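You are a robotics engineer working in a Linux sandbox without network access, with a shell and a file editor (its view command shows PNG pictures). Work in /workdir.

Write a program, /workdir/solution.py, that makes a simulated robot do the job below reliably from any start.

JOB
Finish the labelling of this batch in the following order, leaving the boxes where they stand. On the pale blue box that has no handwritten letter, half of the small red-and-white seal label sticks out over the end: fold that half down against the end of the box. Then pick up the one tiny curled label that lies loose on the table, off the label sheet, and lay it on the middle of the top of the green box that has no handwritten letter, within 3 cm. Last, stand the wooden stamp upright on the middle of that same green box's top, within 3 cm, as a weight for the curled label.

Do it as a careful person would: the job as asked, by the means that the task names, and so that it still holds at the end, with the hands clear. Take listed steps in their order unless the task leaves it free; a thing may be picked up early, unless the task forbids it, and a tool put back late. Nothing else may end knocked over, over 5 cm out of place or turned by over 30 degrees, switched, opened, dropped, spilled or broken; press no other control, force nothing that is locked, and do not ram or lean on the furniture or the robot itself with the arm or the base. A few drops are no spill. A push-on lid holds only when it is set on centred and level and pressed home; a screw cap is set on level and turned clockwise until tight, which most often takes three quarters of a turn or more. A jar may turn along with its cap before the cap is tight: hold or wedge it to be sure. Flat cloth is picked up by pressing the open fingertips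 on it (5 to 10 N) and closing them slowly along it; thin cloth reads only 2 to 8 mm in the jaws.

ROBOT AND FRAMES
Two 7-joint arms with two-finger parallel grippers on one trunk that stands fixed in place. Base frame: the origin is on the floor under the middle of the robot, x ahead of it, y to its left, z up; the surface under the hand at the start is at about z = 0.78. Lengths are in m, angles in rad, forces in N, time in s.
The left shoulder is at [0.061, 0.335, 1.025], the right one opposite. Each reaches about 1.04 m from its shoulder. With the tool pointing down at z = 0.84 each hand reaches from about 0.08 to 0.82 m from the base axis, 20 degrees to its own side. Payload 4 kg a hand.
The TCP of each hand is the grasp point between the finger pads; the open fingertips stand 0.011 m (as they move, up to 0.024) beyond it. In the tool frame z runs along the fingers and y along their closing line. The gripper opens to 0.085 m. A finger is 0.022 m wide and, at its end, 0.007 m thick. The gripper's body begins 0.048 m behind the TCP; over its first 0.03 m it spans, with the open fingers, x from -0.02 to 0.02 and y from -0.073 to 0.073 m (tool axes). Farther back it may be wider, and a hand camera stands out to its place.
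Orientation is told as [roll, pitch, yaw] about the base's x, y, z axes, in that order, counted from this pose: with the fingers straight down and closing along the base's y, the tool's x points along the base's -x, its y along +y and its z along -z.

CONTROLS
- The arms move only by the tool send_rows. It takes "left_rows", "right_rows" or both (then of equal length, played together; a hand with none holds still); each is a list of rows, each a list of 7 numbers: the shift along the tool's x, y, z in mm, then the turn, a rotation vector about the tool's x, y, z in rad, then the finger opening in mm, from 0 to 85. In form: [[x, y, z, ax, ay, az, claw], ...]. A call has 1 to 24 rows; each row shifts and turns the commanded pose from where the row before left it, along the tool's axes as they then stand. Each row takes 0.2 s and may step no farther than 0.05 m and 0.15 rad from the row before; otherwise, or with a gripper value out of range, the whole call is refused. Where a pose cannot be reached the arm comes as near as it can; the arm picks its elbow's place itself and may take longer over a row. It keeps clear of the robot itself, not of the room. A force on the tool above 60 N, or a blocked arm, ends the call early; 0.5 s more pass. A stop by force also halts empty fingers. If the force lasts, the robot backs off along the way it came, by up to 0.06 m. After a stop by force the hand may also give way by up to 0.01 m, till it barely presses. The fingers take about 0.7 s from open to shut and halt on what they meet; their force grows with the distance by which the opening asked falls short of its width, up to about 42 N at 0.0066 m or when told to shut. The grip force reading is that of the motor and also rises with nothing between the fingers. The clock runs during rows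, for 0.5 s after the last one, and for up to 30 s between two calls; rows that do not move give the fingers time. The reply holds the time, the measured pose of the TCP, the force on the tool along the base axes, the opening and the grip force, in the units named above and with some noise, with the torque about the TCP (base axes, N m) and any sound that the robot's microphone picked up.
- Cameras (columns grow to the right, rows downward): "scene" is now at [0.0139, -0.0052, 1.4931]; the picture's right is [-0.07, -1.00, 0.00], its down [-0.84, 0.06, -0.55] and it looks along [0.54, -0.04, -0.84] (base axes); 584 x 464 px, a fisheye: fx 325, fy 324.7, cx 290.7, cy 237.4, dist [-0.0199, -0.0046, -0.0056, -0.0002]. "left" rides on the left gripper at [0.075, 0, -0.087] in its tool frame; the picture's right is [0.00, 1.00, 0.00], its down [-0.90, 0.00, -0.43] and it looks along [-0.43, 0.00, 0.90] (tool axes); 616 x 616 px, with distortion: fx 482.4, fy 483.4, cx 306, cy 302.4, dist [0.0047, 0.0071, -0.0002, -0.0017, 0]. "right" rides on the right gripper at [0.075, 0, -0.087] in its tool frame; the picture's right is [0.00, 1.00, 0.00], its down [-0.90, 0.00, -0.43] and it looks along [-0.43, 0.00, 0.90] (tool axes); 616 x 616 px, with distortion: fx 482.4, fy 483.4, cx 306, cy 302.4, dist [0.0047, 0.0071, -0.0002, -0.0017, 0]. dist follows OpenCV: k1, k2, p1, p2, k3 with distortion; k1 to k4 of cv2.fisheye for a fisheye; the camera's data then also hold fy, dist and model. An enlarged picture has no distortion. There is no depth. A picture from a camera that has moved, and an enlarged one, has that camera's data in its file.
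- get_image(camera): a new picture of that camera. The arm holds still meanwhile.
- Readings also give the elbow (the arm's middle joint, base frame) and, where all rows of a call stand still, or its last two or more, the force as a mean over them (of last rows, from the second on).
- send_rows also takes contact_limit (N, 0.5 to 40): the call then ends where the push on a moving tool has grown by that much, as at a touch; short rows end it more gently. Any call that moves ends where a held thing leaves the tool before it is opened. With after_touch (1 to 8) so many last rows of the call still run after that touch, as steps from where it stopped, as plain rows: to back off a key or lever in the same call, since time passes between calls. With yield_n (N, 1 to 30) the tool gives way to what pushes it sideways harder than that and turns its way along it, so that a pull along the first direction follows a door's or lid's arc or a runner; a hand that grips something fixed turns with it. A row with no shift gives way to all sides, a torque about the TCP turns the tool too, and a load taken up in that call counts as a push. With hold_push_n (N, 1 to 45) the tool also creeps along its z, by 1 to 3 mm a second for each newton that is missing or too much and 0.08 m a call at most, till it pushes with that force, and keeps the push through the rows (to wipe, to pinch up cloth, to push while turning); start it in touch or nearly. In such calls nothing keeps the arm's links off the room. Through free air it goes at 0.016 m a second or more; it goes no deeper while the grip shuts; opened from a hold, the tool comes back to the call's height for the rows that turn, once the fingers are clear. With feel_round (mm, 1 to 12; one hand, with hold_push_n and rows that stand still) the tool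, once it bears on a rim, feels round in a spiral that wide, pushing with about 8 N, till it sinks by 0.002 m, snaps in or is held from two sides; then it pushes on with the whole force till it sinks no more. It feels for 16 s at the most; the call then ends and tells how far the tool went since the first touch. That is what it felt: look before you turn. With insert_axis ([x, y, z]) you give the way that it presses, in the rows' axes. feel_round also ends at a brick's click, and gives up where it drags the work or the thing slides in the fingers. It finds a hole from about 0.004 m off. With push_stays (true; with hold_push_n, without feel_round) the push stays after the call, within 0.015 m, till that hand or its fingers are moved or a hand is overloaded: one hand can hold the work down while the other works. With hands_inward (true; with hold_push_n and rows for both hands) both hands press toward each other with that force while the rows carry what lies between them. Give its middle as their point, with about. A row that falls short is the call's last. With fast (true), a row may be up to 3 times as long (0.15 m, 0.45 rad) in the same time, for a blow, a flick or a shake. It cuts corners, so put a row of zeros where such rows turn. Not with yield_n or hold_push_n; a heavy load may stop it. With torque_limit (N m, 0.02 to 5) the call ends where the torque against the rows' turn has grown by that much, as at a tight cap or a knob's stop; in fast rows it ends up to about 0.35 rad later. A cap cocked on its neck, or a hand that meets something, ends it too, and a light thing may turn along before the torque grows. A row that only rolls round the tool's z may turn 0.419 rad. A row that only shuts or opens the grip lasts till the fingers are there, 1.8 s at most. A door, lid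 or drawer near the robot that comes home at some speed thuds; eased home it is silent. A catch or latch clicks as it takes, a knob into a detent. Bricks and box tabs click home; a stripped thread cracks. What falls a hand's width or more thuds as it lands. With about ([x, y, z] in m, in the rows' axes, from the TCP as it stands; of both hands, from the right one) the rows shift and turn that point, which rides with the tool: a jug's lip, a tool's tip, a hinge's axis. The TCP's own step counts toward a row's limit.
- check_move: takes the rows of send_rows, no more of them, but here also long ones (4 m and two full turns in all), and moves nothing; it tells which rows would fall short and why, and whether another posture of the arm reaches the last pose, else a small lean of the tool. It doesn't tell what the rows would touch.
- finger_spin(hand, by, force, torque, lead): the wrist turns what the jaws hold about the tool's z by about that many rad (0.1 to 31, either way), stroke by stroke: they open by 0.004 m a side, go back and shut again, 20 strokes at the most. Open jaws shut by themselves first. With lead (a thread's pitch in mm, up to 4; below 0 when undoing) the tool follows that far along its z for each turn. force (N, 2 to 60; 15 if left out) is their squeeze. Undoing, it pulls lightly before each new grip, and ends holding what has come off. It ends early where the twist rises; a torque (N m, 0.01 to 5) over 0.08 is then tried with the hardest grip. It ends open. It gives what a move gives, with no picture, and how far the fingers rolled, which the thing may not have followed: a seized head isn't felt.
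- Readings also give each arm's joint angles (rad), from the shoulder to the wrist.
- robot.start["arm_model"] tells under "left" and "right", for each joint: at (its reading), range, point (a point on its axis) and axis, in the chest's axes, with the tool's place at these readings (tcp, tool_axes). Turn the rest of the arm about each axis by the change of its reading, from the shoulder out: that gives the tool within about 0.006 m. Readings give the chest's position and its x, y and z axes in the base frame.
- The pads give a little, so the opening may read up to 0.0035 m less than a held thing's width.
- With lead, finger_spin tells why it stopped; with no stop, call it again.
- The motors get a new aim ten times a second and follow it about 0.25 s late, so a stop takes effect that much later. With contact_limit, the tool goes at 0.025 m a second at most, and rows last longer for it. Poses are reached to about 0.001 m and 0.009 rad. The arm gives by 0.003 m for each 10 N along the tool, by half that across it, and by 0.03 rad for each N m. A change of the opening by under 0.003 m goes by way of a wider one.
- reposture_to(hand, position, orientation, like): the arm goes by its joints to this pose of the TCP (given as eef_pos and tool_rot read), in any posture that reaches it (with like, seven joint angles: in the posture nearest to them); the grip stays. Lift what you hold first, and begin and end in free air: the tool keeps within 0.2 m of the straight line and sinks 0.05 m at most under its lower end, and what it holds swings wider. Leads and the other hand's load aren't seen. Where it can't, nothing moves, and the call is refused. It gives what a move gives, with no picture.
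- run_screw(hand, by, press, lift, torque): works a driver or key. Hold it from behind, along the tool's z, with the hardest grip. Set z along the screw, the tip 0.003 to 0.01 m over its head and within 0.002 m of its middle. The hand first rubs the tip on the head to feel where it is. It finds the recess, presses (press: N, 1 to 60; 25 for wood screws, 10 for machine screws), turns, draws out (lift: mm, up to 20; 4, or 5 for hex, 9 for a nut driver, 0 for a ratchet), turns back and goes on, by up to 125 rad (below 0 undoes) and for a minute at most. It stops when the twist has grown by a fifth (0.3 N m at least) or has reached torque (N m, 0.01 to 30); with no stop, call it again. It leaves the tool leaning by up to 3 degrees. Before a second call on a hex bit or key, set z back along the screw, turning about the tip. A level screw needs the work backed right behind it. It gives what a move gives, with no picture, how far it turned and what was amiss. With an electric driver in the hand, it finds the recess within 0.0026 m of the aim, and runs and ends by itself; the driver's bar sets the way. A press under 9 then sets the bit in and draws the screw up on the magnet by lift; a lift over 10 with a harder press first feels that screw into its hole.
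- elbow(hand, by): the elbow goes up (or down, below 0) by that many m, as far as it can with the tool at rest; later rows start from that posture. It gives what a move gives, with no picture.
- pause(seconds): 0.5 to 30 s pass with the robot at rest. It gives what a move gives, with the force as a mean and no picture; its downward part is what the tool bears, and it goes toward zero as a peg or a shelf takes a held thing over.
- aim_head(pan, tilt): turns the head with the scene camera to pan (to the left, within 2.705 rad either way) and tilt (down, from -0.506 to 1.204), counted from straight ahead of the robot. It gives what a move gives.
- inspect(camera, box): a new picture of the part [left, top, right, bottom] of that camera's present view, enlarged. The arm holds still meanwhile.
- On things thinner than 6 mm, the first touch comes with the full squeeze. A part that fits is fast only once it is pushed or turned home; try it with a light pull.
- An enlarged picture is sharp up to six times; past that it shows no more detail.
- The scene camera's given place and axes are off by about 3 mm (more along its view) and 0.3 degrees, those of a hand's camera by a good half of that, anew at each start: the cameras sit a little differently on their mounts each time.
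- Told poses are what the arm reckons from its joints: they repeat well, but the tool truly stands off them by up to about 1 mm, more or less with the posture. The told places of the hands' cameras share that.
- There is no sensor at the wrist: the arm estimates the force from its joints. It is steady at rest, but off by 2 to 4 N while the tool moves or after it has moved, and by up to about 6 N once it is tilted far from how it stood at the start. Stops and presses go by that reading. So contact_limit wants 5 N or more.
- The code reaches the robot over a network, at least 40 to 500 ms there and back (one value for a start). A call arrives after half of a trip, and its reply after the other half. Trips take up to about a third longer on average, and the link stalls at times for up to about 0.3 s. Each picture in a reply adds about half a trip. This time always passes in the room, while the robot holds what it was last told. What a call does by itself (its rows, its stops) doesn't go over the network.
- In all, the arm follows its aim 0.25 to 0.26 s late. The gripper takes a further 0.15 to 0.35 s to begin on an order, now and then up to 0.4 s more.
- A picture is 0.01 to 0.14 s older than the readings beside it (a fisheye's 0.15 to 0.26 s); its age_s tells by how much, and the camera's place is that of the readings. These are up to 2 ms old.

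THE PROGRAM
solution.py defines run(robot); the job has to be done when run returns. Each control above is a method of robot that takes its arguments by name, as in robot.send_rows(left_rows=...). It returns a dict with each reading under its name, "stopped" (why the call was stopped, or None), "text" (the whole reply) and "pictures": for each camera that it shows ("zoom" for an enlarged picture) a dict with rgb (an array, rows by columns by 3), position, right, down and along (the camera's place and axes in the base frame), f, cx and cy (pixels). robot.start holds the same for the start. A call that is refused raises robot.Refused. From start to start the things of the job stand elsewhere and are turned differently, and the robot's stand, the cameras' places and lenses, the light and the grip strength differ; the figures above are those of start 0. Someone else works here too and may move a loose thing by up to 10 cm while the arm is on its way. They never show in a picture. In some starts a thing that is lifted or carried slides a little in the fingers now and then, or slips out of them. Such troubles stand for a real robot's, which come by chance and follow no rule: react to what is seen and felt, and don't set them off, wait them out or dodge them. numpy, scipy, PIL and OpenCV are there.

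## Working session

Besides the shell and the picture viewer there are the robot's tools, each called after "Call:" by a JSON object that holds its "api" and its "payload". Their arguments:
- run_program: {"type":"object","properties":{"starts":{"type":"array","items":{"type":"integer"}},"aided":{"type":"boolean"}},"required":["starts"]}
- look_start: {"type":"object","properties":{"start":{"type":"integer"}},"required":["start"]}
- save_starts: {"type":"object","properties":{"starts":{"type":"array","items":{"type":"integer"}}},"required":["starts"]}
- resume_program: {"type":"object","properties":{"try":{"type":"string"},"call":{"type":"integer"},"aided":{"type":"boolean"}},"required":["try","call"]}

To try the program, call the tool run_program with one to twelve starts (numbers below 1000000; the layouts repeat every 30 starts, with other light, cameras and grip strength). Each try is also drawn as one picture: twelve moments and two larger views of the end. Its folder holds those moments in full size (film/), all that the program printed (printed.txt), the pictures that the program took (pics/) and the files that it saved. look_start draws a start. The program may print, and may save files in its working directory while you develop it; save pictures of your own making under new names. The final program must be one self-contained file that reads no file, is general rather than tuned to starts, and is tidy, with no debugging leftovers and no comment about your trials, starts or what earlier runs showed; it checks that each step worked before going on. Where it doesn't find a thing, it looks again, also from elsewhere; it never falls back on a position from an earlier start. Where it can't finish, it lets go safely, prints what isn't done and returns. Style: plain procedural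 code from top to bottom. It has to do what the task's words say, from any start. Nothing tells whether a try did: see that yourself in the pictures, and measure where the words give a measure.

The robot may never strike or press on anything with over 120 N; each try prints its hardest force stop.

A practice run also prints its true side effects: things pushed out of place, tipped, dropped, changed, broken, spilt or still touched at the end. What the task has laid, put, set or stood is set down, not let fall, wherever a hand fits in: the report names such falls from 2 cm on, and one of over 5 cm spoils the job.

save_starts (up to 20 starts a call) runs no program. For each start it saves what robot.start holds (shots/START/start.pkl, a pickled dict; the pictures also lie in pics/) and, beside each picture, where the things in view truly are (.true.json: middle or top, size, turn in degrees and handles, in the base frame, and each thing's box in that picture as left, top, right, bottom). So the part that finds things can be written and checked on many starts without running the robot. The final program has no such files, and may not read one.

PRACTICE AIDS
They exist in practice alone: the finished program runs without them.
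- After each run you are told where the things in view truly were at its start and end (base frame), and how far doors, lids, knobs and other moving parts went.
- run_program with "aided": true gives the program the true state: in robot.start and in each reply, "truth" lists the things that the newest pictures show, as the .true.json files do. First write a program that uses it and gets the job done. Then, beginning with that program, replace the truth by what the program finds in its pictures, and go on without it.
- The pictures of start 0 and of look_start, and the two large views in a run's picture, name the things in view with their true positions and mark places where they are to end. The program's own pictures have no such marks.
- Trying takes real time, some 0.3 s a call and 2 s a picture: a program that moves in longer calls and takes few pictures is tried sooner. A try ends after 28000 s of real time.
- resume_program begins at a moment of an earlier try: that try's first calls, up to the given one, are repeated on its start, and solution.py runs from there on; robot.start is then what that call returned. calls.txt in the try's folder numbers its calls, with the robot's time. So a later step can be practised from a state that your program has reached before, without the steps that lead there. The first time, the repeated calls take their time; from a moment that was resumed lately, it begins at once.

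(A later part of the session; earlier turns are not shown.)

View /workdir/runs/034_start40936/film.png

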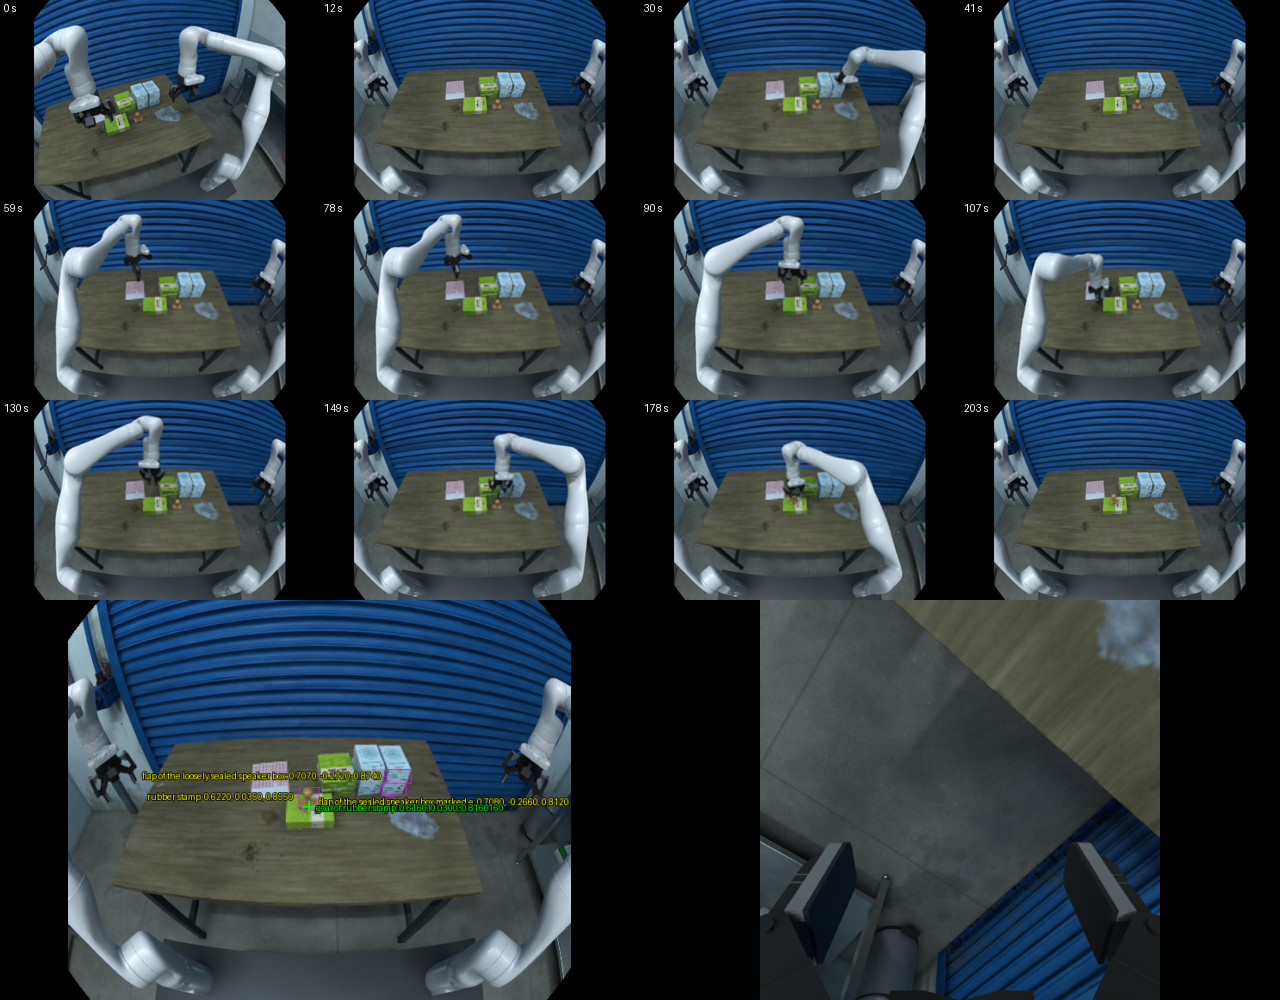

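```bash
cd /workdir && cat dev/build.sh && sh dev/build.sh final && wc -l solution.py && sed -n 1,380p solution.py
```

```text
cd /workdir
cat dev/p_head.py dev/p_see.py dev/p_find.py dev/p_move.py dev/p_job.py > solution.py
[ "$1" = final ] || cat dev/shim.py >> solution.py
python3 -m pyflakes solution.py 2>/dev/null || python3 -m py_compile solution.py
wc -l solution.py
1066 solution.py
1066 solution.py
"""Fold the loose seal, lay the curled label on the unmarked green box, and weight it with the stamp.

Things are found by colour and measured by fitting their outlines to the pictures. Heights that
matter are felt by touch. Each step is checked in a new picture and repeated if it did not work.
Lengths are in m and angles in rad, but finger openings ("claw") are in mm.
"""
import cv2
import numpy as np
from scipy.optimize import minimize
from scipy.spatial.transform import Rotation

UP = np.array([0.0, 0.0, 1.0])
TABLE = 0.78
TABLE_TINTS = np.array([0.0, -0.21])

# The robot.
SIDE = {"left": 1, "right": -1}
SHOULDER = {"left": np.array([0.061, 0.335, 1.025]), "right": np.array([0.061, -0.335, 1.025])}
POINTING_DOWN = np.diag([-1.0, 1.0, -1.0])
CAMERA_PLACE = np.array([0.075, 0.0, -0.087])    # in the tool frame
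CAMERA_ALONG = np.array([-0.43, 0.0, 0.903])
UPPER_ARM, FOREARM, WRIST = 0.42, 0.314, 0.31    # shoulder to elbow, on to the wrist, on to the TCP
REACH = 0.71                                     # shoulder to wrist, with the elbow still bent
WRIST_BEND = 1.8                                 # the most that is asked of the wrist
TIPS = np.array([0.0, 0.0, 0.024])               # the nearly shut fingertips, in the tool frame
EMPTY_GRIP = 0.00015                             # shut fingers with paper between them read more
FINGER_WIDTH, FINGER_THICKNESS = 0.022, 0.007
CLEAR_HEIGHT = 0.94                              # the hand passes over everything on the table
SWING_HEIGHT = 1.03                              # the same, for moves by the joints

# The things.
GREEN_BOX = np.array([0.151, 0.117, 0.0355])
GREEN_BAND = (0.006, 0.0485)                     # the cream band, along the box from its middle
BLUE_BOX = np.array([0.133, 0.083, 0.0615])
BLUE_TOPS = TABLE + BLUE_BOX[2] * np.array([1, 2])
LEAST_INK = 25e-6                                # the least area of a handwritten letter
LABEL_HALF, LABEL_WIDTH = 0.009, 0.012
FOLDED = 0.25                                    # the greatest slope of a seal that lies down
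FRAME_OUTER, FRAME_INNER = (0.0083, 0.00545), (0.0066, 0.0038)    # red frame: length, half width
STAMP_BASE = np.array([0.062, 0.032, 0.018])
KNOB_HEIGHT, KNOB_RADIUS = 0.0615, 0.0162
NECK_HEIGHT, NECK_RADIUS = 0.034, 0.0072
STAMP_TILTS = (0.0, 1.57, 1.88, 1.57, 1.88)      # standing, and fallen on each side of its base

# The job.
NEAR_MIDDLE = 0.016                              # what is accepted, of the 3 cm that are allowed
PINCH_CLAW = 28
APPROACH = 0.075                                 # the straight way in to the knob
ATTEMPTS = 8

# For each hand: the commanded place, rotation and claw, and whether it holds a thing.
hands = {}


class Trouble(Exception):
    """A step did not go as planned."""


# ---------------------------------------------------------------- geometry of pictures

def ahead(heading):
    return np.array([np.cos(heading), np.sin(heading), 0.0])


def across(heading):
    return np.array([-np.sin(heading), np.cos(heading), 0.0])


def fisheye_radius(angle, k):
    return angle * (1 + k[0] * angle ** 2 + k[1] * angle ** 4 + k[2] * angle ** 6 + k[3] * angle ** 8)


def project(pic, points):
    """Pixels of points in the base frame. The slight distortion of the hand cameras is left out."""
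    offset = np.asarray(points) - pic["position"]
    x, y, z = offset @ pic["right"], offset @ pic["down"], offset @ pic["along"]
    if pic.get("model") == "fisheye":
        radius = np.maximum(np.hypot(x, y), 1e-9)
        scale = fisheye_radius(np.arctan2(radius, z), pic["dist"]) / radius
    else:
        scale = 1 / np.maximum(z, 0.01)
    return np.stack([pic["cx"] + pic["f"] * x * scale, pic["cy"] + pic.get("fy", pic["f"]) * y * scale], -1)


def ray(pic, pixel):
    x, y, z = (pixel[0] - pic["cx"]) / pic["f"], (pixel[1] - pic["cy"]) / pic.get("fy", pic["f"]), 1.0
    if pic.get("model") == "fisheye":
        angles = np.linspace(0, 1.3, 200)
        radius = max(np.hypot(x, y), 1e-6)
        z = radius / np.tan(np.interp(radius, fisheye_radius(angles, pic["dist"]), angles))
    direction = x * pic["right"] + y * pic["down"] + z * pic["along"]
    return direction / np.linalg.norm(direction)


def on_level(pic, pixel, z):
    """The point at height z that a pixel shows."""
    direction = ray(pic, pixel)
    return pic["position"] + direction * (z - pic["position"][2]) / min(direction[2], -1e-3)


def pixels_per_metre(pic, point):
    return pic["f"] / np.linalg.norm(point - pic["position"])


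def usual_scale(pic, z):
    """The pixels per metre in the middle of a picture, for things at height z."""
    return pixels_per_metre(pic, on_level(pic, np.array(pic["rgb"].shape[1::-1]) / 2, z))


def on_work_area(point):
    return 0.2 < point[0] < 1.05 and abs(point[1]) < 0.65


def flatten(pic, origin, axis_u, axis_v, span_u, span_v):
    """A flat face of a thing, seen squarely at 2 px a mm, with each pixel's place on the face."""
    u, v = np.meshgrid(np.arange(*span_u, 0.0005), np.arange(*span_v, 0.0005))
    pixels = project(pic, origin + u[..., None] * axis_u + v[..., None] * axis_v).astype(np.float32)
    return cv2.remap(pic["rgb"], pixels, None, cv2.INTER_LINEAR, borderMode=cv2.BORDER_REPLICATE), u, v


# ---------------------------------------------------------------- colours

def tints(pic):
    """Red and blue against green, as log ratios, which are blind to light and shade."""
    rgb = cv2.GaussianBlur(pic["rgb"].astype(np.float32), (0, 0), 0.8) + 4
    return np.log(rgb[..., 0] / rgb[..., 1]), np.log(rgb[..., 2] / rgb[..., 1]), rgb.max(axis=2) > 18


def colour_cast(pic):
    """How far the table's tints in this picture are off their usual values."""
    red, blue, lit = tints(pic)
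    spots = [(x, y, TABLE) for x in np.arange(0.35, 0.9, 0.01) for y in np.arange(-0.5, 0.5, 0.01)]
    u, v = project(pic, spots).T.astype(int)
    inside = (u >= 0) & (u < lit.shape[1]) & (v >= 0) & (v < lit.shape[0])
    u, v = u[inside], v[inside]
    off = np.stack([red[v, u], blue[v, u]], axis=1) - TABLE_TINTS
    off = off[lit[v, u] & (np.abs(off) < 0.15).all(axis=1)]
    return np.median(off, axis=0) if len(off) > 30 else np.zeros(2)


def with_masks(pic, cast):
    """The picture with a mask for each colour that matters."""
    red, blue, lit = tints(pic)
    red, blue = red - cast[0], blue - cast[1]
    return dict(pic, cast=cast, masks={
        "red": lit & (red > 0.18) & (blue > -0.12) & (red - blue > 0.12),
        "pink": lit & (red > 0.05) & (red + blue > 0.07) & (red - blue > -0.05),
        "green": lit & (red < -0.1) & (blue < -0.6),
        "pale": lit & (red < -0.06) & (red > -0.5) & (blue > -0.06) & (blue < 0.35),
        "wood": lit & (red > 0.12) & (blue < -0.22) & (red - blue > 0.42),
        "table": (np.abs(red) < 0.15) & (blue < -0.08) & (blue > -0.45),
    })


def blobs(mask, gap, least):
    """The patches of a mask, with gaps of that many pixels bridged: (mask, middle, size) each."""
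    bridged = cv2.morphologyEx(mask.astype(np.uint8), cv2.MORPH_CLOSE, np.ones((gap, gap), np.uint8))
    count, names, stats, middles = cv2.connectedComponentsWithStats(bridged)
    return [((names == i) & mask, middles[i], max(stats[i, 2:4]))
            for i in np.argsort(-stats[:, 4]) if i > 0 and stats[i, 4] >= least]


def red_marks(pic, shade, level):
    """Label-sized red patches at about this height, with the shares of the colours round them."""
    masks = pic["masks"]
    rows, columns = np.indices(masks[shade].shape)
    marks = []
    for mask, middle, size in blobs(masks[shade], int(0.002 * usual_scale(pic, level)) + 3, 12):
        place = on_level(pic, middle, level)
        whole = not (mask[[0, -1]].any() or mask[:, [0, -1]].any())
        scale = pixels_per_metre(pic, place)
        if whole and on_work_area(place) and 0.008 < size / scale < 0.028:
            distance = np.hypot(columns - middle[0], rows - middle[1])
            ring = (distance > 0.7 * size) & (distance < 1.2 * size)
            shares = {name: masks[name][ring].mean() for name in ("pale", "green", "table", "pink")}
            marks.append(dict(shares, mask=mask, pixel=middle, place=place, area=mask.sum() / scale ** 2))
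    return marks


def ink_area(flat, channel, darker_than, where):
    """The area of strokes that are much darker than the card round them, on a flattened face."""
    shade = cv2.GaussianBlur(flat[..., channel].astype(np.float32), (0, 0), 1.0)
    card = cv2.morphologyEx(shade, cv2.MORPH_CLOSE, np.ones((21, 21), np.uint8))
    return np.count_nonzero((shade < darker_than * card) & where) * 0.0005 ** 2


# ---------------------------------------------------------------- outlines and their fit
# An outline is a list of convex parts: (corners, 1 if it has the thing's colour or 0 if it is blank).

def face(origin, axis_u, axis_v, span_u, span_v, shade=1):
    """A rectangle that faces along axis_u x axis_v."""
    corners = [origin + span_u[i] * axis_u + span_v[j] * axis_v for i, j in ((0, 0), (1, 0), (1, 1), (0, 1))]
    return np.array(corners), shade


def label_halves(heading, slopes):
    """The axes of a label's halves, which leave the fold at these slopes."""
    return [(np.cos(slope) * ahead(heading) + np.sin(slope) * UP, side * across(heading))
            for slope, side in zip(slopes, (-1, 1))]


def red_frame(fold, halves):
    (length, width), (inner_length, inner_width) = FRAME_OUTER, FRAME_INNER
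    strips = [((0, length), (inner_width, width)), ((0, length), (-width, -inner_width)),
              ((inner_length, length), (-width, width))]
    return [face(fold, *axes, *strip) for axes in halves for strip in strips]


def seal_outline(values):
    """A seal with one half on a box's end: x, y, z of the fold, heading into the box, free half's slope."""
    return red_frame(values[:3], label_halves(values[3], (-np.pi / 2, values[4])))


def curled_outline(values):
    """A label with one half lying flat: x, y, z of the fold, heading to the raised half, its slope."""
    halves = label_halves(values[3], (np.pi, values[4]))
    way, side = halves[1]
    back = face(values[:3], way, -side, (0, LABEL_HALF), (-LABEL_WIDTH / 2, LABEL_WIDTH / 2), shade=0)
    return red_frame(values[:3], halves) + [back]


def green_outline(values):
    """The green faces of a pile of boxes on the table: x, y, z of its top's middle, heading."""
    top, along, side = values[:3], ahead(values[3]), across(values[3])
    half_length, half_width = GREEN_BOX[:2] / 2
    width, height = (-half_width, half_width), (TABLE - top[2], 0)
    faces = [face(top + half_length * along, side, UP, width, height),
             face(top - half_length * along, UP, side, height, width)]
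    for span in ((-half_length, GREEN_BAND[0]), (GREEN_BAND[1], half_length)):
        faces += [face(top, along, side, span, width), face(top - half_width * side, along, UP, span, height),
                  face(top + half_width * side, UP, along, height, span)]
    return faces


def stamp_parts():
    """The outline of an upright stamp round its knob: base, neck, knob, and the blank plate and sole."""
    foot, along, side = -KNOB_HEIGHT * UP, ahead(0), across(0)
    half_length, half_width = STAMP_BASE[:2] / 2
    circle = np.array([ahead(heading) for heading in np.arange(0, 2 * np.pi, np.pi / 8)])
    base = [face(foot + z * UP, side, along, (-half_width, half_width), (-half_length, half_length))[0]
            for z in (0.004, STAMP_BASE[2])]
    neck = [foot + NECK_RADIUS * circle + z * UP for z in (STAMP_BASE[2], NECK_HEIGHT)]
    knob = [KNOB_RADIUS * (np.cos(a) * circle + np.sin(a) * UP) for a in np.linspace(-0.4, 1.4, 6)]
    plate = face(foot - half_width * side, along, UP, (-0.026, 0.026), (0.006, 0.016), shade=0)
    return [(np.vstack(solid), 1) for solid in (base, neck, knob + neck[1:])] + [plate, (base[0], 0)]


def tipped(heading, side):
    """The rotation that turns the stamp to a heading, and then tips it that way if it lies on a side."""
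    return Rotation.from_euler("yz", [STAMP_TILTS[int(side)], heading]).as_matrix()


def stamp_outline(values):
    """The stamp: x, y, z of its knob, heading, and the side that it lies on (0 if it stands)."""
    rotation = tipped(*values[3:]) @ Rotation.from_euler("z", values[4] * np.pi / 2).as_matrix()
    return [(values[:3] + corners @ rotation.T, shade) for corners, shade in stamp_parts()]


def draw(pic, parts, shape):
    """The mask of an outline's parts: convex solids, and faces as far as they are turned to the camera."""
    drawn = np.zeros(shape, np.uint8)
    for corners, shade in parts:
        pixels = np.clip(project(pic, corners) * 16, -1e5, 1e5).astype(np.int32)
        if len(corners) > 4 or cv2.contourArea(pixels, oriented=True) < 0:
            cv2.fillConvexPoly(drawn, cv2.convexHull(pixels), shade, shift=4)
    return drawn


def cut_out(pic, mask, margin=25):
    """A view for fitting: the part of a picture round a mask, and that part of the mask."""
    left, top, width, height = cv2.boundingRect(mask.astype(np.uint8))
    left, top, right, bottom = max(left - margin, 0), max(top - margin, 0), left + width + margin, top + height + margin
    return dict(pic, cx=pic["cx"] - left, cy=pic["cy"] - top), mask[top:bottom, left:right].astype(np.uint8)


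def match(parts, views):
    """How well an outline covers the masks of all views, from 0 to 1."""
    scores = []
    for pic, mask in views:
        drawn = draw(pic, parts, mask.shape)
        scores.append(2 * cv2.countNonZero(drawn & mask) / (cv2.countNonZero(drawn) + cv2.countNonZero(mask) + 1))
    return np.mean(scores)


def fit(outline, views, guesses, steps, keep=3):
    """The values with which an outline matches the views best, and that match.

    The best few guesses are refined. Each row of steps is a way in which the values may change.
    """
    steps = np.array(steps, float)
    if steps.ndim == 1:
        steps = np.diag(steps)[steps != 0]
    corners = np.vstack([np.zeros(len(steps)), np.eye(len(steps))])
    results = []
    for values in sorted(np.array(guesses, float), key=lambda guess: -match(outline(guess), views))[:keep]:
        for size in (1.0, -0.5, 0.25):
            result = minimize(lambda u: -match(outline(values + u @ steps), views), corners[0], method="Nelder-Mead",
                              options={"initial_simplex": size * corners, "xatol": 0.03, "fatol": 1e-3, "maxfev": 250})
            values = values + result.x @ steps
        results.append((values, -result.fun))
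    return max(results, key=lambda item: item[1])




# ---------------------------------------------------------------- things in a picture

def middle_of(mask):
    moments = cv2.moments(mask.astype(np.uint8))
    return np.array([moments["m10"], moments["m01"]]) / max(moments["m00"], 1)


def centred(outline, values, view):
    """The values, shifted at their height so that the outline lies on the middle of the view's mask."""
    pic, mask = view
    wanted = on_level(pic, middle_of(mask), values[2])
    values = np.array([*wanted, *values[3:]])
    for _ in range(2):
        values[:3] += wanted - on_level(pic, middle_of(draw(pic, outline(values), mask.shape)), values[2])
    return values


def measure_seal(pic, mark, levels):
    view = cut_out(pic, mark["mask"])
    line_of_sight = ray(pic, mark["pixel"])
    facing = np.arctan2(line_of_sight[1], line_of_sight[0])
    guesses = [centred(seal_outline, (0, 0, z, facing + turn, slope), view)
               for z in levels for turn in np.arange(-1.2, 1.3, 0.15) for slope in (0, 0.4, 0.8, 1.2, 1.6)]
    return fit(seal_outline, [view], guesses, (0.0006, 0.0006, 0, 0.08, 0.2))


def measure_label(pic, mark, level):
    view = cut_out(pic, mark["mask"])
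    guesses = [centred(curled_outline, (0, 0, level, heading, slope), view)
               for heading in np.arange(0, 2 * np.pi, 0.15) for slope in (0.2, 0.7, 1.1, 1.5, 1.9, 2.3)]
    return fit(curled_outline, [view], guesses, (0.0006, 0.0006, 0, 0.08, 0.2), keep=5)


def seal_box_ink(pic, seal):
    """The area of black strokes on the end of the box that bears this seal. Its print is teal."""
    flat, u, v = flatten(pic, seal[:3], across(seal[3]), -UP, (-0.034, 0.034), (0.006, 0.05))
    return ink_area(flat, 2, 0.45, (np.abs(u) > 0.008) | (v > 0.011))


def measure_green(pic, mask, tops):
    """The pile of green boxes that fits the mask best, given some places where its top may be."""
    view = cut_out(pic, mask)
    guesses = [(*top, heading) for top in tops for heading in np.arange(0, 2 * np.pi, np.pi / 8)]
    return fit(green_outline, [view], guesses, (0.008, 0.008, 0, 0.15), keep=6)[0]


def green_piles(pic):
    """The piles of green boxes in a picture, each taken out of the mask when it has been fitted."""
    mask = np.zeros_like(pic["masks"]["green"])
    for patch, middle, _ in blobs(pic["masks"]["green"], 3, 50):
        if on_work_area(on_level(pic, middle, TABLE)):
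            mask |= patch
    piles = []
    while mask.any() and len(piles) < 4:
        pixels = np.argwhere(mask)[:, ::-1]
        tops = [on_level(pic, pixel, TABLE + count * GREEN_BOX[2])
                for pixel in pixels[np.linspace(0, len(pixels) - 1, 60).astype(int)] for count in (1, 2)]
        pile = measure_green(pic, mask, tops)
        drawn = draw(pic, green_outline(pile), mask.shape) > 0
        if mask[drawn].mean() < 0.6:
            break
        piles.append(pile)
        mask &= ~drawn
    return piles


def green_box_ink(pic, pile):
    """The area of black strokes on the top of a pile, outside the printed band and wattage."""
    half_length, half_width = GREEN_BOX[:2] / 2 - 0.004
    flat, u, v = flatten(pic, pile[:3], ahead(pile[3]), across(pile[3]),
                         (-half_length, half_length), (-half_width, half_width))
    return ink_area(flat, 1, 0.55, (u < GREEN_BAND[0] - 0.003) | ((u > GREEN_BAND[1] + 0.002) & (np.abs(v) > 0.025)))


def wooden_patches(pic):
```

```bash
cd /workdir && sed -n 380,740p solution.py
```

```text
def wooden_patches(pic):
    """Patches of the stamp's colour and of about its size, the largest first."""
    patches = []
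    for mask, middle, size in blobs(pic["masks"]["wood"], int(0.013 * usual_scale(pic, TABLE)) + 1, 40):
        place = on_level(pic, middle, TABLE + 0.04)
        scale = pixels_per_metre(pic, place)
        if on_work_area(place) and 0.03 < size / scale < 0.13 and mask.sum() / scale ** 2 > 0.0007:
            patches.append(mask)
    return patches


def measure_stamp(pic, mask, height, sides):
    view = cut_out(pic, mask)
    guesses = [centred(stamp_outline, (0, 0, height, heading, side), view)
               for heading in np.arange(0, 2 * np.pi, 0.2) for side in sides]
    return fit(stamp_outline, [view], guesses, (0.002, 0.002, 0, 0.1, 0))


def follow_pile(pic, pile, reach):
    """A pile of green boxes, fitted anew up to that far from where it was last seen."""
    shifts = np.linspace(-reach, reach, 9)
    guesses = [pile + (x, y, 0, 0) for x in shifts for y in shifts]
    return fit(green_outline, [(pic, pic["masks"]["green"].astype(np.uint8))], guesses, (0.005, 0.005, 0, 0.05))[0]


def cover(pic, parts, colour):
    """The share of an outline that has this colour."""
    drawn = draw(pic, parts, pic["rgb"].shape[:2]) > 0
    return np.count_nonzero(pic["masks"][colour] & drawn) / max(np.count_nonzero(drawn), 1)


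# ---------------------------------------------------------------- reach and room

def orientation(yaw, pitch=0.0, roll=0.0):
    return Rotation.from_euler("xyz", [roll, pitch, yaw]).as_matrix() @ POINTING_DOWN


def angle_between(rotation, other):
    return Rotation.from_matrix(rotation.T @ other).magnitude()


def nearest_hand(point):
    return "left" if point[1] > -0.04 else "right"


def azimuth(hand, point):
    """The heading from a shoulder to a point."""
    return np.arctan2(point[1] - SHOULDER[hand][1], point[0] - SHOULDER[hand][0])


def wrist_turn(hand, point, yaw):
    """How far a yaw is turned outward from the arm's own heading. The wrist is at ease from 0.3 on."""
    return (SIDE[hand] * (yaw - azimuth(hand, point)) + 0.7) % (2 * np.pi) - 0.7


def turned(hand, point, turn):
    return orientation(azimuth(hand, point) + SIDE[hand] * turn)


def leaned(hand, point, rotation, lean):
    """The rotation with the fingers leaned away from the shoulder."""
    return Rotation.from_rotvec(-lean * across(azimuth(hand, point))).as_matrix() @ rotation


def wrist_of(hand, place, rotation):
    """The way from the shoulder to the wrist."""
    return place - WRIST * rotation[:, 2] - SHOULDER[hand]


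def within_reach(hand, place, rotation):
    """Whether a pose neither stretches the elbow nor bends the wrist too far."""
    wrist = wrist_of(hand, place, rotation)
    length = np.linalg.norm(wrist)
    cosines = [wrist @ rotation[:, 2] / length, (length ** 2 + FOREARM ** 2 - UPPER_ARM ** 2) / (2 * length * FOREARM)]
    to_fingers, to_forearm = np.arccos(np.clip(cosines, -1, 1))
    return length < REACH and to_fingers - to_forearm < WRIST_BEND


def reaching(hand, point, rotation, offset):
    """The pose that has a point at this offset in the tool frame, leaned no more than the reach needs."""
    for lean in np.arange(0, 0.9, 0.01):
        tilted = leaned(hand, point, rotation, lean)
        if within_reach(hand, point - tilted @ offset, tilted):
            return point - tilted @ offset, tilted
    raise Trouble("a place is out of reach")


def raised(hand, place, rotation, height):
    """The place, lifted to at least this height and drawn toward the shoulder till it is within reach."""
    place = np.array([place[0], place[1], max(place[2], height)])
    outward = ahead(azimuth(hand, place - WRIST * rotation[:, 2]))
    places = [place - way * outward for way in np.arange(0, 0.3, 0.002)]
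    return next((nearer for nearer in places if within_reach(hand, nearer, rotation)), place)


def hand_points(place, rotation, claw):
    """Points on the outside of the fingers, the gripper's body and its camera."""
    finger = claw / 2000 + FINGER_THICKNESS
    levels = [(TIPS[2], 0.011, finger), (-0.01, 0.011, finger + 0.01), (-0.048, 0.02, 0.073), (-0.078, 0.04, 0.073),
              (-0.13, 0.05, 0.05), (-0.18, 0.05, 0.05)]
    points = [(x * half_x, y * half_y, z) for z, half_x, half_y in levels
              for x in np.linspace(-1, 1, 5) for y in np.linspace(-1, 1, 9)]
    points += [CAMERA_PLACE + (x, y, 0.02) for x in (-0.02, 0.02) for y in (-0.025, 0.025)]
    return place + np.array(points) @ rotation.T


def clearance(points, piles):
    """The least distance from points to piles of boxes, each given as (top's middle, heading, size)."""
    distances = [1.0]
    for top, heading, size in piles:
        offset = (points - top) @ np.array([ahead(heading), across(heading), UP]).T
        offset[:, :2] = np.abs(offset[:, :2]) - size[:2] / 2
        distances.append(np.linalg.norm(np.maximum(offset, 0), axis=1).min())
    return min(distances)


# ---------------------------------------------------------------- moves

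def measured_pose(reading, hand):
    roll, pitch, yaw = reading[hand + "_tool_rot"]
    return np.array(reading[hand + "_eef_pos"]), orientation(yaw, pitch, roll)


def straight_rows(start, rotation, place, end_rotation, claw, step):
    turn = Rotation.from_matrix(rotation.T @ end_rotation).as_rotvec()
    count = int(max(np.linalg.norm(place - start) / step, np.linalg.norm(turn) / 0.12)) + 1
    rows = []
    for _ in range(count):
        rows.append([*map(float, rotation.T @ (place - start) * 1000 / count), *map(float, turn / count), claw])
        rotation = rotation @ Rotation.from_rotvec(turn / count).as_matrix()
    return rows


def note_pose(hand, reading, place, rotation, tolerance):
    """Keep the commanded pose, unless the arm stands off it. Returns whether the arm got there."""
    here, here_rotation = measured_pose(reading, hand)
    error, angle = np.linalg.norm(here - place), angle_between(here_rotation, rotation)
    hands[hand].update(place=here if error > tolerance else place, rotation=here_rotation if angle > 0.02 else rotation)
    return error < 0.012 and angle < 0.08


def move(robot, hand, place, rotation=None, claw=None, step=0.04, settle=0, touch=None, exact=True):
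    """Go straight to a pose. With touch (N), stop at a contact. Returns the last reading."""
    state = hands[hand]
    start = state["place"]
    rotation = state["rotation"] if rotation is None else rotation
    state["claw"] = claw = state["claw"] if claw is None else claw
    rows = straight_rows(start, state["rotation"], place, rotation, claw, step) + [[0] * 6 + [claw]] * settle
    options = {"contact_limit": touch} if touch else {}
    for first in range(0, len(rows), 24):
        reading = robot.send_rows(**{hand + "_rows": rows[first:first + 24]}, **options)
        if reading["stopped"]:
            break
    touched = touch and reading["stopped"] and "as much as was asked" in reading["stopped"]
    if touched:
        way = (place - start) / np.linalg.norm(place - start)
        place = start + way * ((measured_pose(reading, hand)[0] - start) @ way)
    arrived = note_pose(hand, reading, place, rotation, 0.002 if settle else 0.005)
    if reading["stopped"] and not touched:
        raise Trouble(reading["stopped"])
    if exact and not arrived:
        raise Trouble("the arm fell short of a pose")
    return reading


def shift(robot, hand, by, **options):
    return move(robot, hand, hands[hand]["place"] + by, **options)


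def set_claw(robot, hand, claw):
    return shift(robot, hand, 0, claw=claw, settle=2)


def swing(robot, hand, place, rotation):
    """Go to a pose by the joints, into a posture with the elbow up and no joint near its end."""
    roll, pitch, yaw = Rotation.from_matrix(rotation @ POINTING_DOWN).as_euler("xyz")
    posture = [-SIDE[hand] * azimuth(hand, place) - 0.3, 0.6, -0.5, 1.3, 0.3, 1.2,
               np.pi - 0.4 - wrist_turn(hand, place, yaw)]
    try:
        reading = robot.reposture_to(hand=hand, position=place.tolist(), orientation=[roll, pitch, yaw],
                                     like=np.clip(posture, -2.8, 2.8).tolist())
    except robot.Refused:
        return
    note_pose(hand, reading, place, rotation, 0.005)


def travel(robot, hand, place, rotation, claw=85, far=False):
    """Bring an empty hand to a pose by a way that leads over everything on the table."""
    here, here_rotation = hands[hand]["place"], hands[hand]["rotation"]
    far = far or np.linalg.norm((place - here)[:2]) > 0.2 or angle_between(rotation, here_rotation) > 1.0
    height = SWING_HEIGHT if far else CLEAR_HEIGHT
    if here[2] < height - 0.002:
        move(robot, hand, raised(hand, here, here_rotation, height), exact=False)
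        if hands[hand]["place"][2] < CLEAR_HEIGHT - 0.02:
            raise Trouble("the arm could not rise")
    if far:
        swing(robot, hand, raised(hand, place, rotation, height), rotation)
    if place[2] < CLEAR_HEIGHT - 0.002:
        move(robot, hand, raised(hand, place, rotation, CLEAR_HEIGHT), rotation, claw)
    move(robot, hand, place, rotation, claw, settle=1)


def park(robot, keep=None):
    """Take the hands, except the one to keep, out of the work area and out of the head's view."""
    for hand, side in SIDE.items():
        place = np.array([0.48, side * 0.56, 1.05])
        if hand != keep and np.linalg.norm(hands[hand]["place"] - place) > 0.02:
            travel(robot, hand, place, turned(hand, place, 0.4), far=True)


def let_go(robot):
    """Set down whatever is held, back off upward, and take the hands away."""
    try:
        for hand, state in hands.items():
            width = robot.pause(seconds=0.5)[hand + "_grip_width"] if state["holding"] else 0
            state["holding"] = False
            if width > EMPTY_GRIP:
                shift(robot, hand, (TABLE + 0.015 - state["place"][2]) * UP, step=0.004, touch=6, exact=False)
                set_claw(robot, hand, min(1000 * width + 24, 85))
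            if state["place"][2] < CLEAR_HEIGHT:
                shift(robot, hand, -0.06 * state["rotation"][:, 2], step=0.02, exact=False)
        park(robot)
    except (Trouble, robot.Refused) as trouble:
        print(f"Trouble while letting go: {trouble}.")


# ---------------------------------------------------------------- looking

def picture(robot, camera):
    pic = robot.get_image(camera=camera)["pictures"][camera]
    return dict(with_masks(pic, colour_cast(pic)), camera=camera)


def enlarged(robot, pic, point, half):
    """A new picture of the part round a point, which is twice half pixels wide in pic."""
    u, v = np.clip(project(pic, point), half, np.array(pic["rgb"].shape[1::-1]) - half).astype(int).tolist()
    reply = robot.inspect(camera=pic["camera"], box=[u - half, v - half, u + half, v + half])
    return with_masks(reply["pictures"]["zoom"], pic["cast"])


def look_at(robot, hand, point, distance, rotation=None):
    """A picture by a hand's camera, from at least that far."""
    rotation = turned(hand, point, 0.35) if rotation is None else rotation
    place, rotation = reaching(hand, point, rotation, CAMERA_PLACE + distance * CAMERA_ALONG)
    back = -rotation @ CAMERA_ALONG
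    park(robot, keep=hand)
    travel(robot, hand, place + back * max(CLEAR_HEIGHT - place[2], 0) / back[2], rotation)
    return picture(robot, hand)


def search(robot, what, find, *known):
    """Run a finder on the head camera's picture and, failing that, on the hand cameras' from elsewhere."""
    park(robot)
    found = find(robot, picture(robot, "scene"), *known)
    for x, y in ((0.7, 0.15), (0.45, 0.15), (0.7, -0.2), (0.45, -0.2)):
        if found is None:
            spot = np.array([x, y, TABLE])
            found = find(robot, look_at(robot, nearest_hand(spot), spot, 0.42), *known)
    if found is None:
        raise Trouble(f"{what} was not found")
    return found


def marks_in_view(robot, pic, level):
    """The label-sized red marks that a camera sees. The head's picture is enlarged piece by piece."""
    pieces = [pic]
    if pic["camera"] == "scene":
        pieces = [enlarged(robot, pic, np.array([x, y, TABLE]), 70) for x in (0.8, 0.48) for y in (-0.3, 0, 0.3)]
    marks = [mark for piece in pieces for mark in red_marks(piece, "pink", level)]
    distinct = []
    for mark in sorted(marks, key=lambda mark: -mark["area"]):
        if all(np.linalg.norm(mark["place"] - other["place"]) > 0.012 for other in distinct):
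            distinct.append(mark)
    return distinct


def mark_near(pic, point, within, shade="red"):
    """The largest red mark that lies near a point, if there is one."""
    marks = red_marks(pic, shade, point[2])
    return next((mark for mark in marks if np.linalg.norm(mark["place"] - point) < within), None)


# ---------------------------------------------------------------- step 1: the seal

def examine_seal(robot, seal):
    """Measure a seal from close by, and from one side so that the slope of its free half shows."""
    hand = nearest_hand(seal)
    for turn in (0.55, -0.45):
        wide = look_at(robot, hand, seal[:3], 0.19, orientation(seal[3] + SIDE[hand] * turn, -0.45))
        pic = enlarged(robot, wide, seal[:3], 60)
        mark = mark_near(pic, seal[:3], 0.015)
        measured, quality = measure_seal(pic, mark, [seal[2]]) if mark else (None, 0)
        if quality > 0.75:
            return measured
    raise Trouble("the seal was not seen well")


def unlettered_seals(robot, wide, piles):
    """The seals on pale blue boxes without a letter in a hand's picture. All blue piles are noted."""
    seals = []
    for mark in [mark for mark in red_marks(wide, "pink", BLUE_TOPS[-1]) if mark["pale"] > 0.7][:3]:
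        pic = enlarged(robot, wide, mark["place"], 100)
        near = mark_near(pic, mark["place"], 0.01)
        seal, quality = measure_seal(pic, near, BLUE_TOPS) if near else (None, 0)
        if quality > 0.65:
            piles.append((seal[:3] + BLUE_BOX[0] / 2 * ahead(seal[3]), seal[3], BLUE_BOX))
            if seal_box_ink(pic, seal) < LEAST_INK:
                seals.append(seal)
    return seals


def find_seal(robot, wide, piles):
    """The seal that sticks up on a pale blue box without a letter."""
    for mark in [mark for mark in marks_in_view(robot, wide, BLUE_TOPS[-1]) if mark["pale"] > 0.8][:3]:
        hand, point = nearest_hand(mark["place"]), mark["place"]
        pic = look_at(robot, hand, point, 0.28, leaned(hand, point, turned(hand, point, 0.35), 0.3))
        for seal in unlettered_seals(robot, pic, piles):
            seal = examine_seal(robot, seal)
            if seal[4] > FOLDED:
                return seal
    return None


def fold_seal(robot, job):
    """Sweep the free half over the box's edge with the shut fingertips, and press it down."""
    if "seal" in job:
        job["seal"] = examine_seal(robot, job.pop("seal"))
    else:
        job["seal"] = search(robot, "the loose seal", find_seal, job["piles"])
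    seal = job["seal"]
    hand = nearest_hand(seal)
    inward, rotation = ahead(seal[3]), orientation(seal[3], -0.45)
    start = seal[:3] + LABEL_HALF / 2 * UP - rotation @ (TIPS + (FINGER_WIDTH / 2, 0, 0))
    travel(robot, hand, start - 0.025 * inward + 0.03 * UP, rotation, claw=0)
    move(robot, hand, start - 0.018 * inward, step=0.015, settle=1)
    move(robot, hand, start + LABEL_HALF / 2 * inward, step=0.005, touch=6)
    shift(robot, hand, -0.012 * UP, step=0.001, touch=5)
    robot.pause(seconds=1.0)
    shift(robot, hand, 0.04 * UP, step=0.02)

    if examine_seal(robot, seal)[4] > FOLDED:
        raise Trouble("the seal still stands up")


# ---------------------------------------------------------------- step 2: the curled label

def find_green_box(robot, wide, piles):
    """The green box without a letter. The other green piles are noted."""
    found = None
    for pile in green_piles(wide):
        pic = enlarged(robot, wide, pile[:3], 55) if wide["camera"] == "scene" else wide
        pile = follow_pile(pic, pile, 0.015)
        if found is None and cover(pic, green_outline(pile), "green") > 0.8 and green_box_ink(pic, pile) < LEAST_INK:
            found = pile
        else:
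            piles.append((pile[:3], pile[3], GREEN_BOX))
    return found


def examine_box(robot, job):
    """Measure the green box anew from above. Returns the picture."""
```

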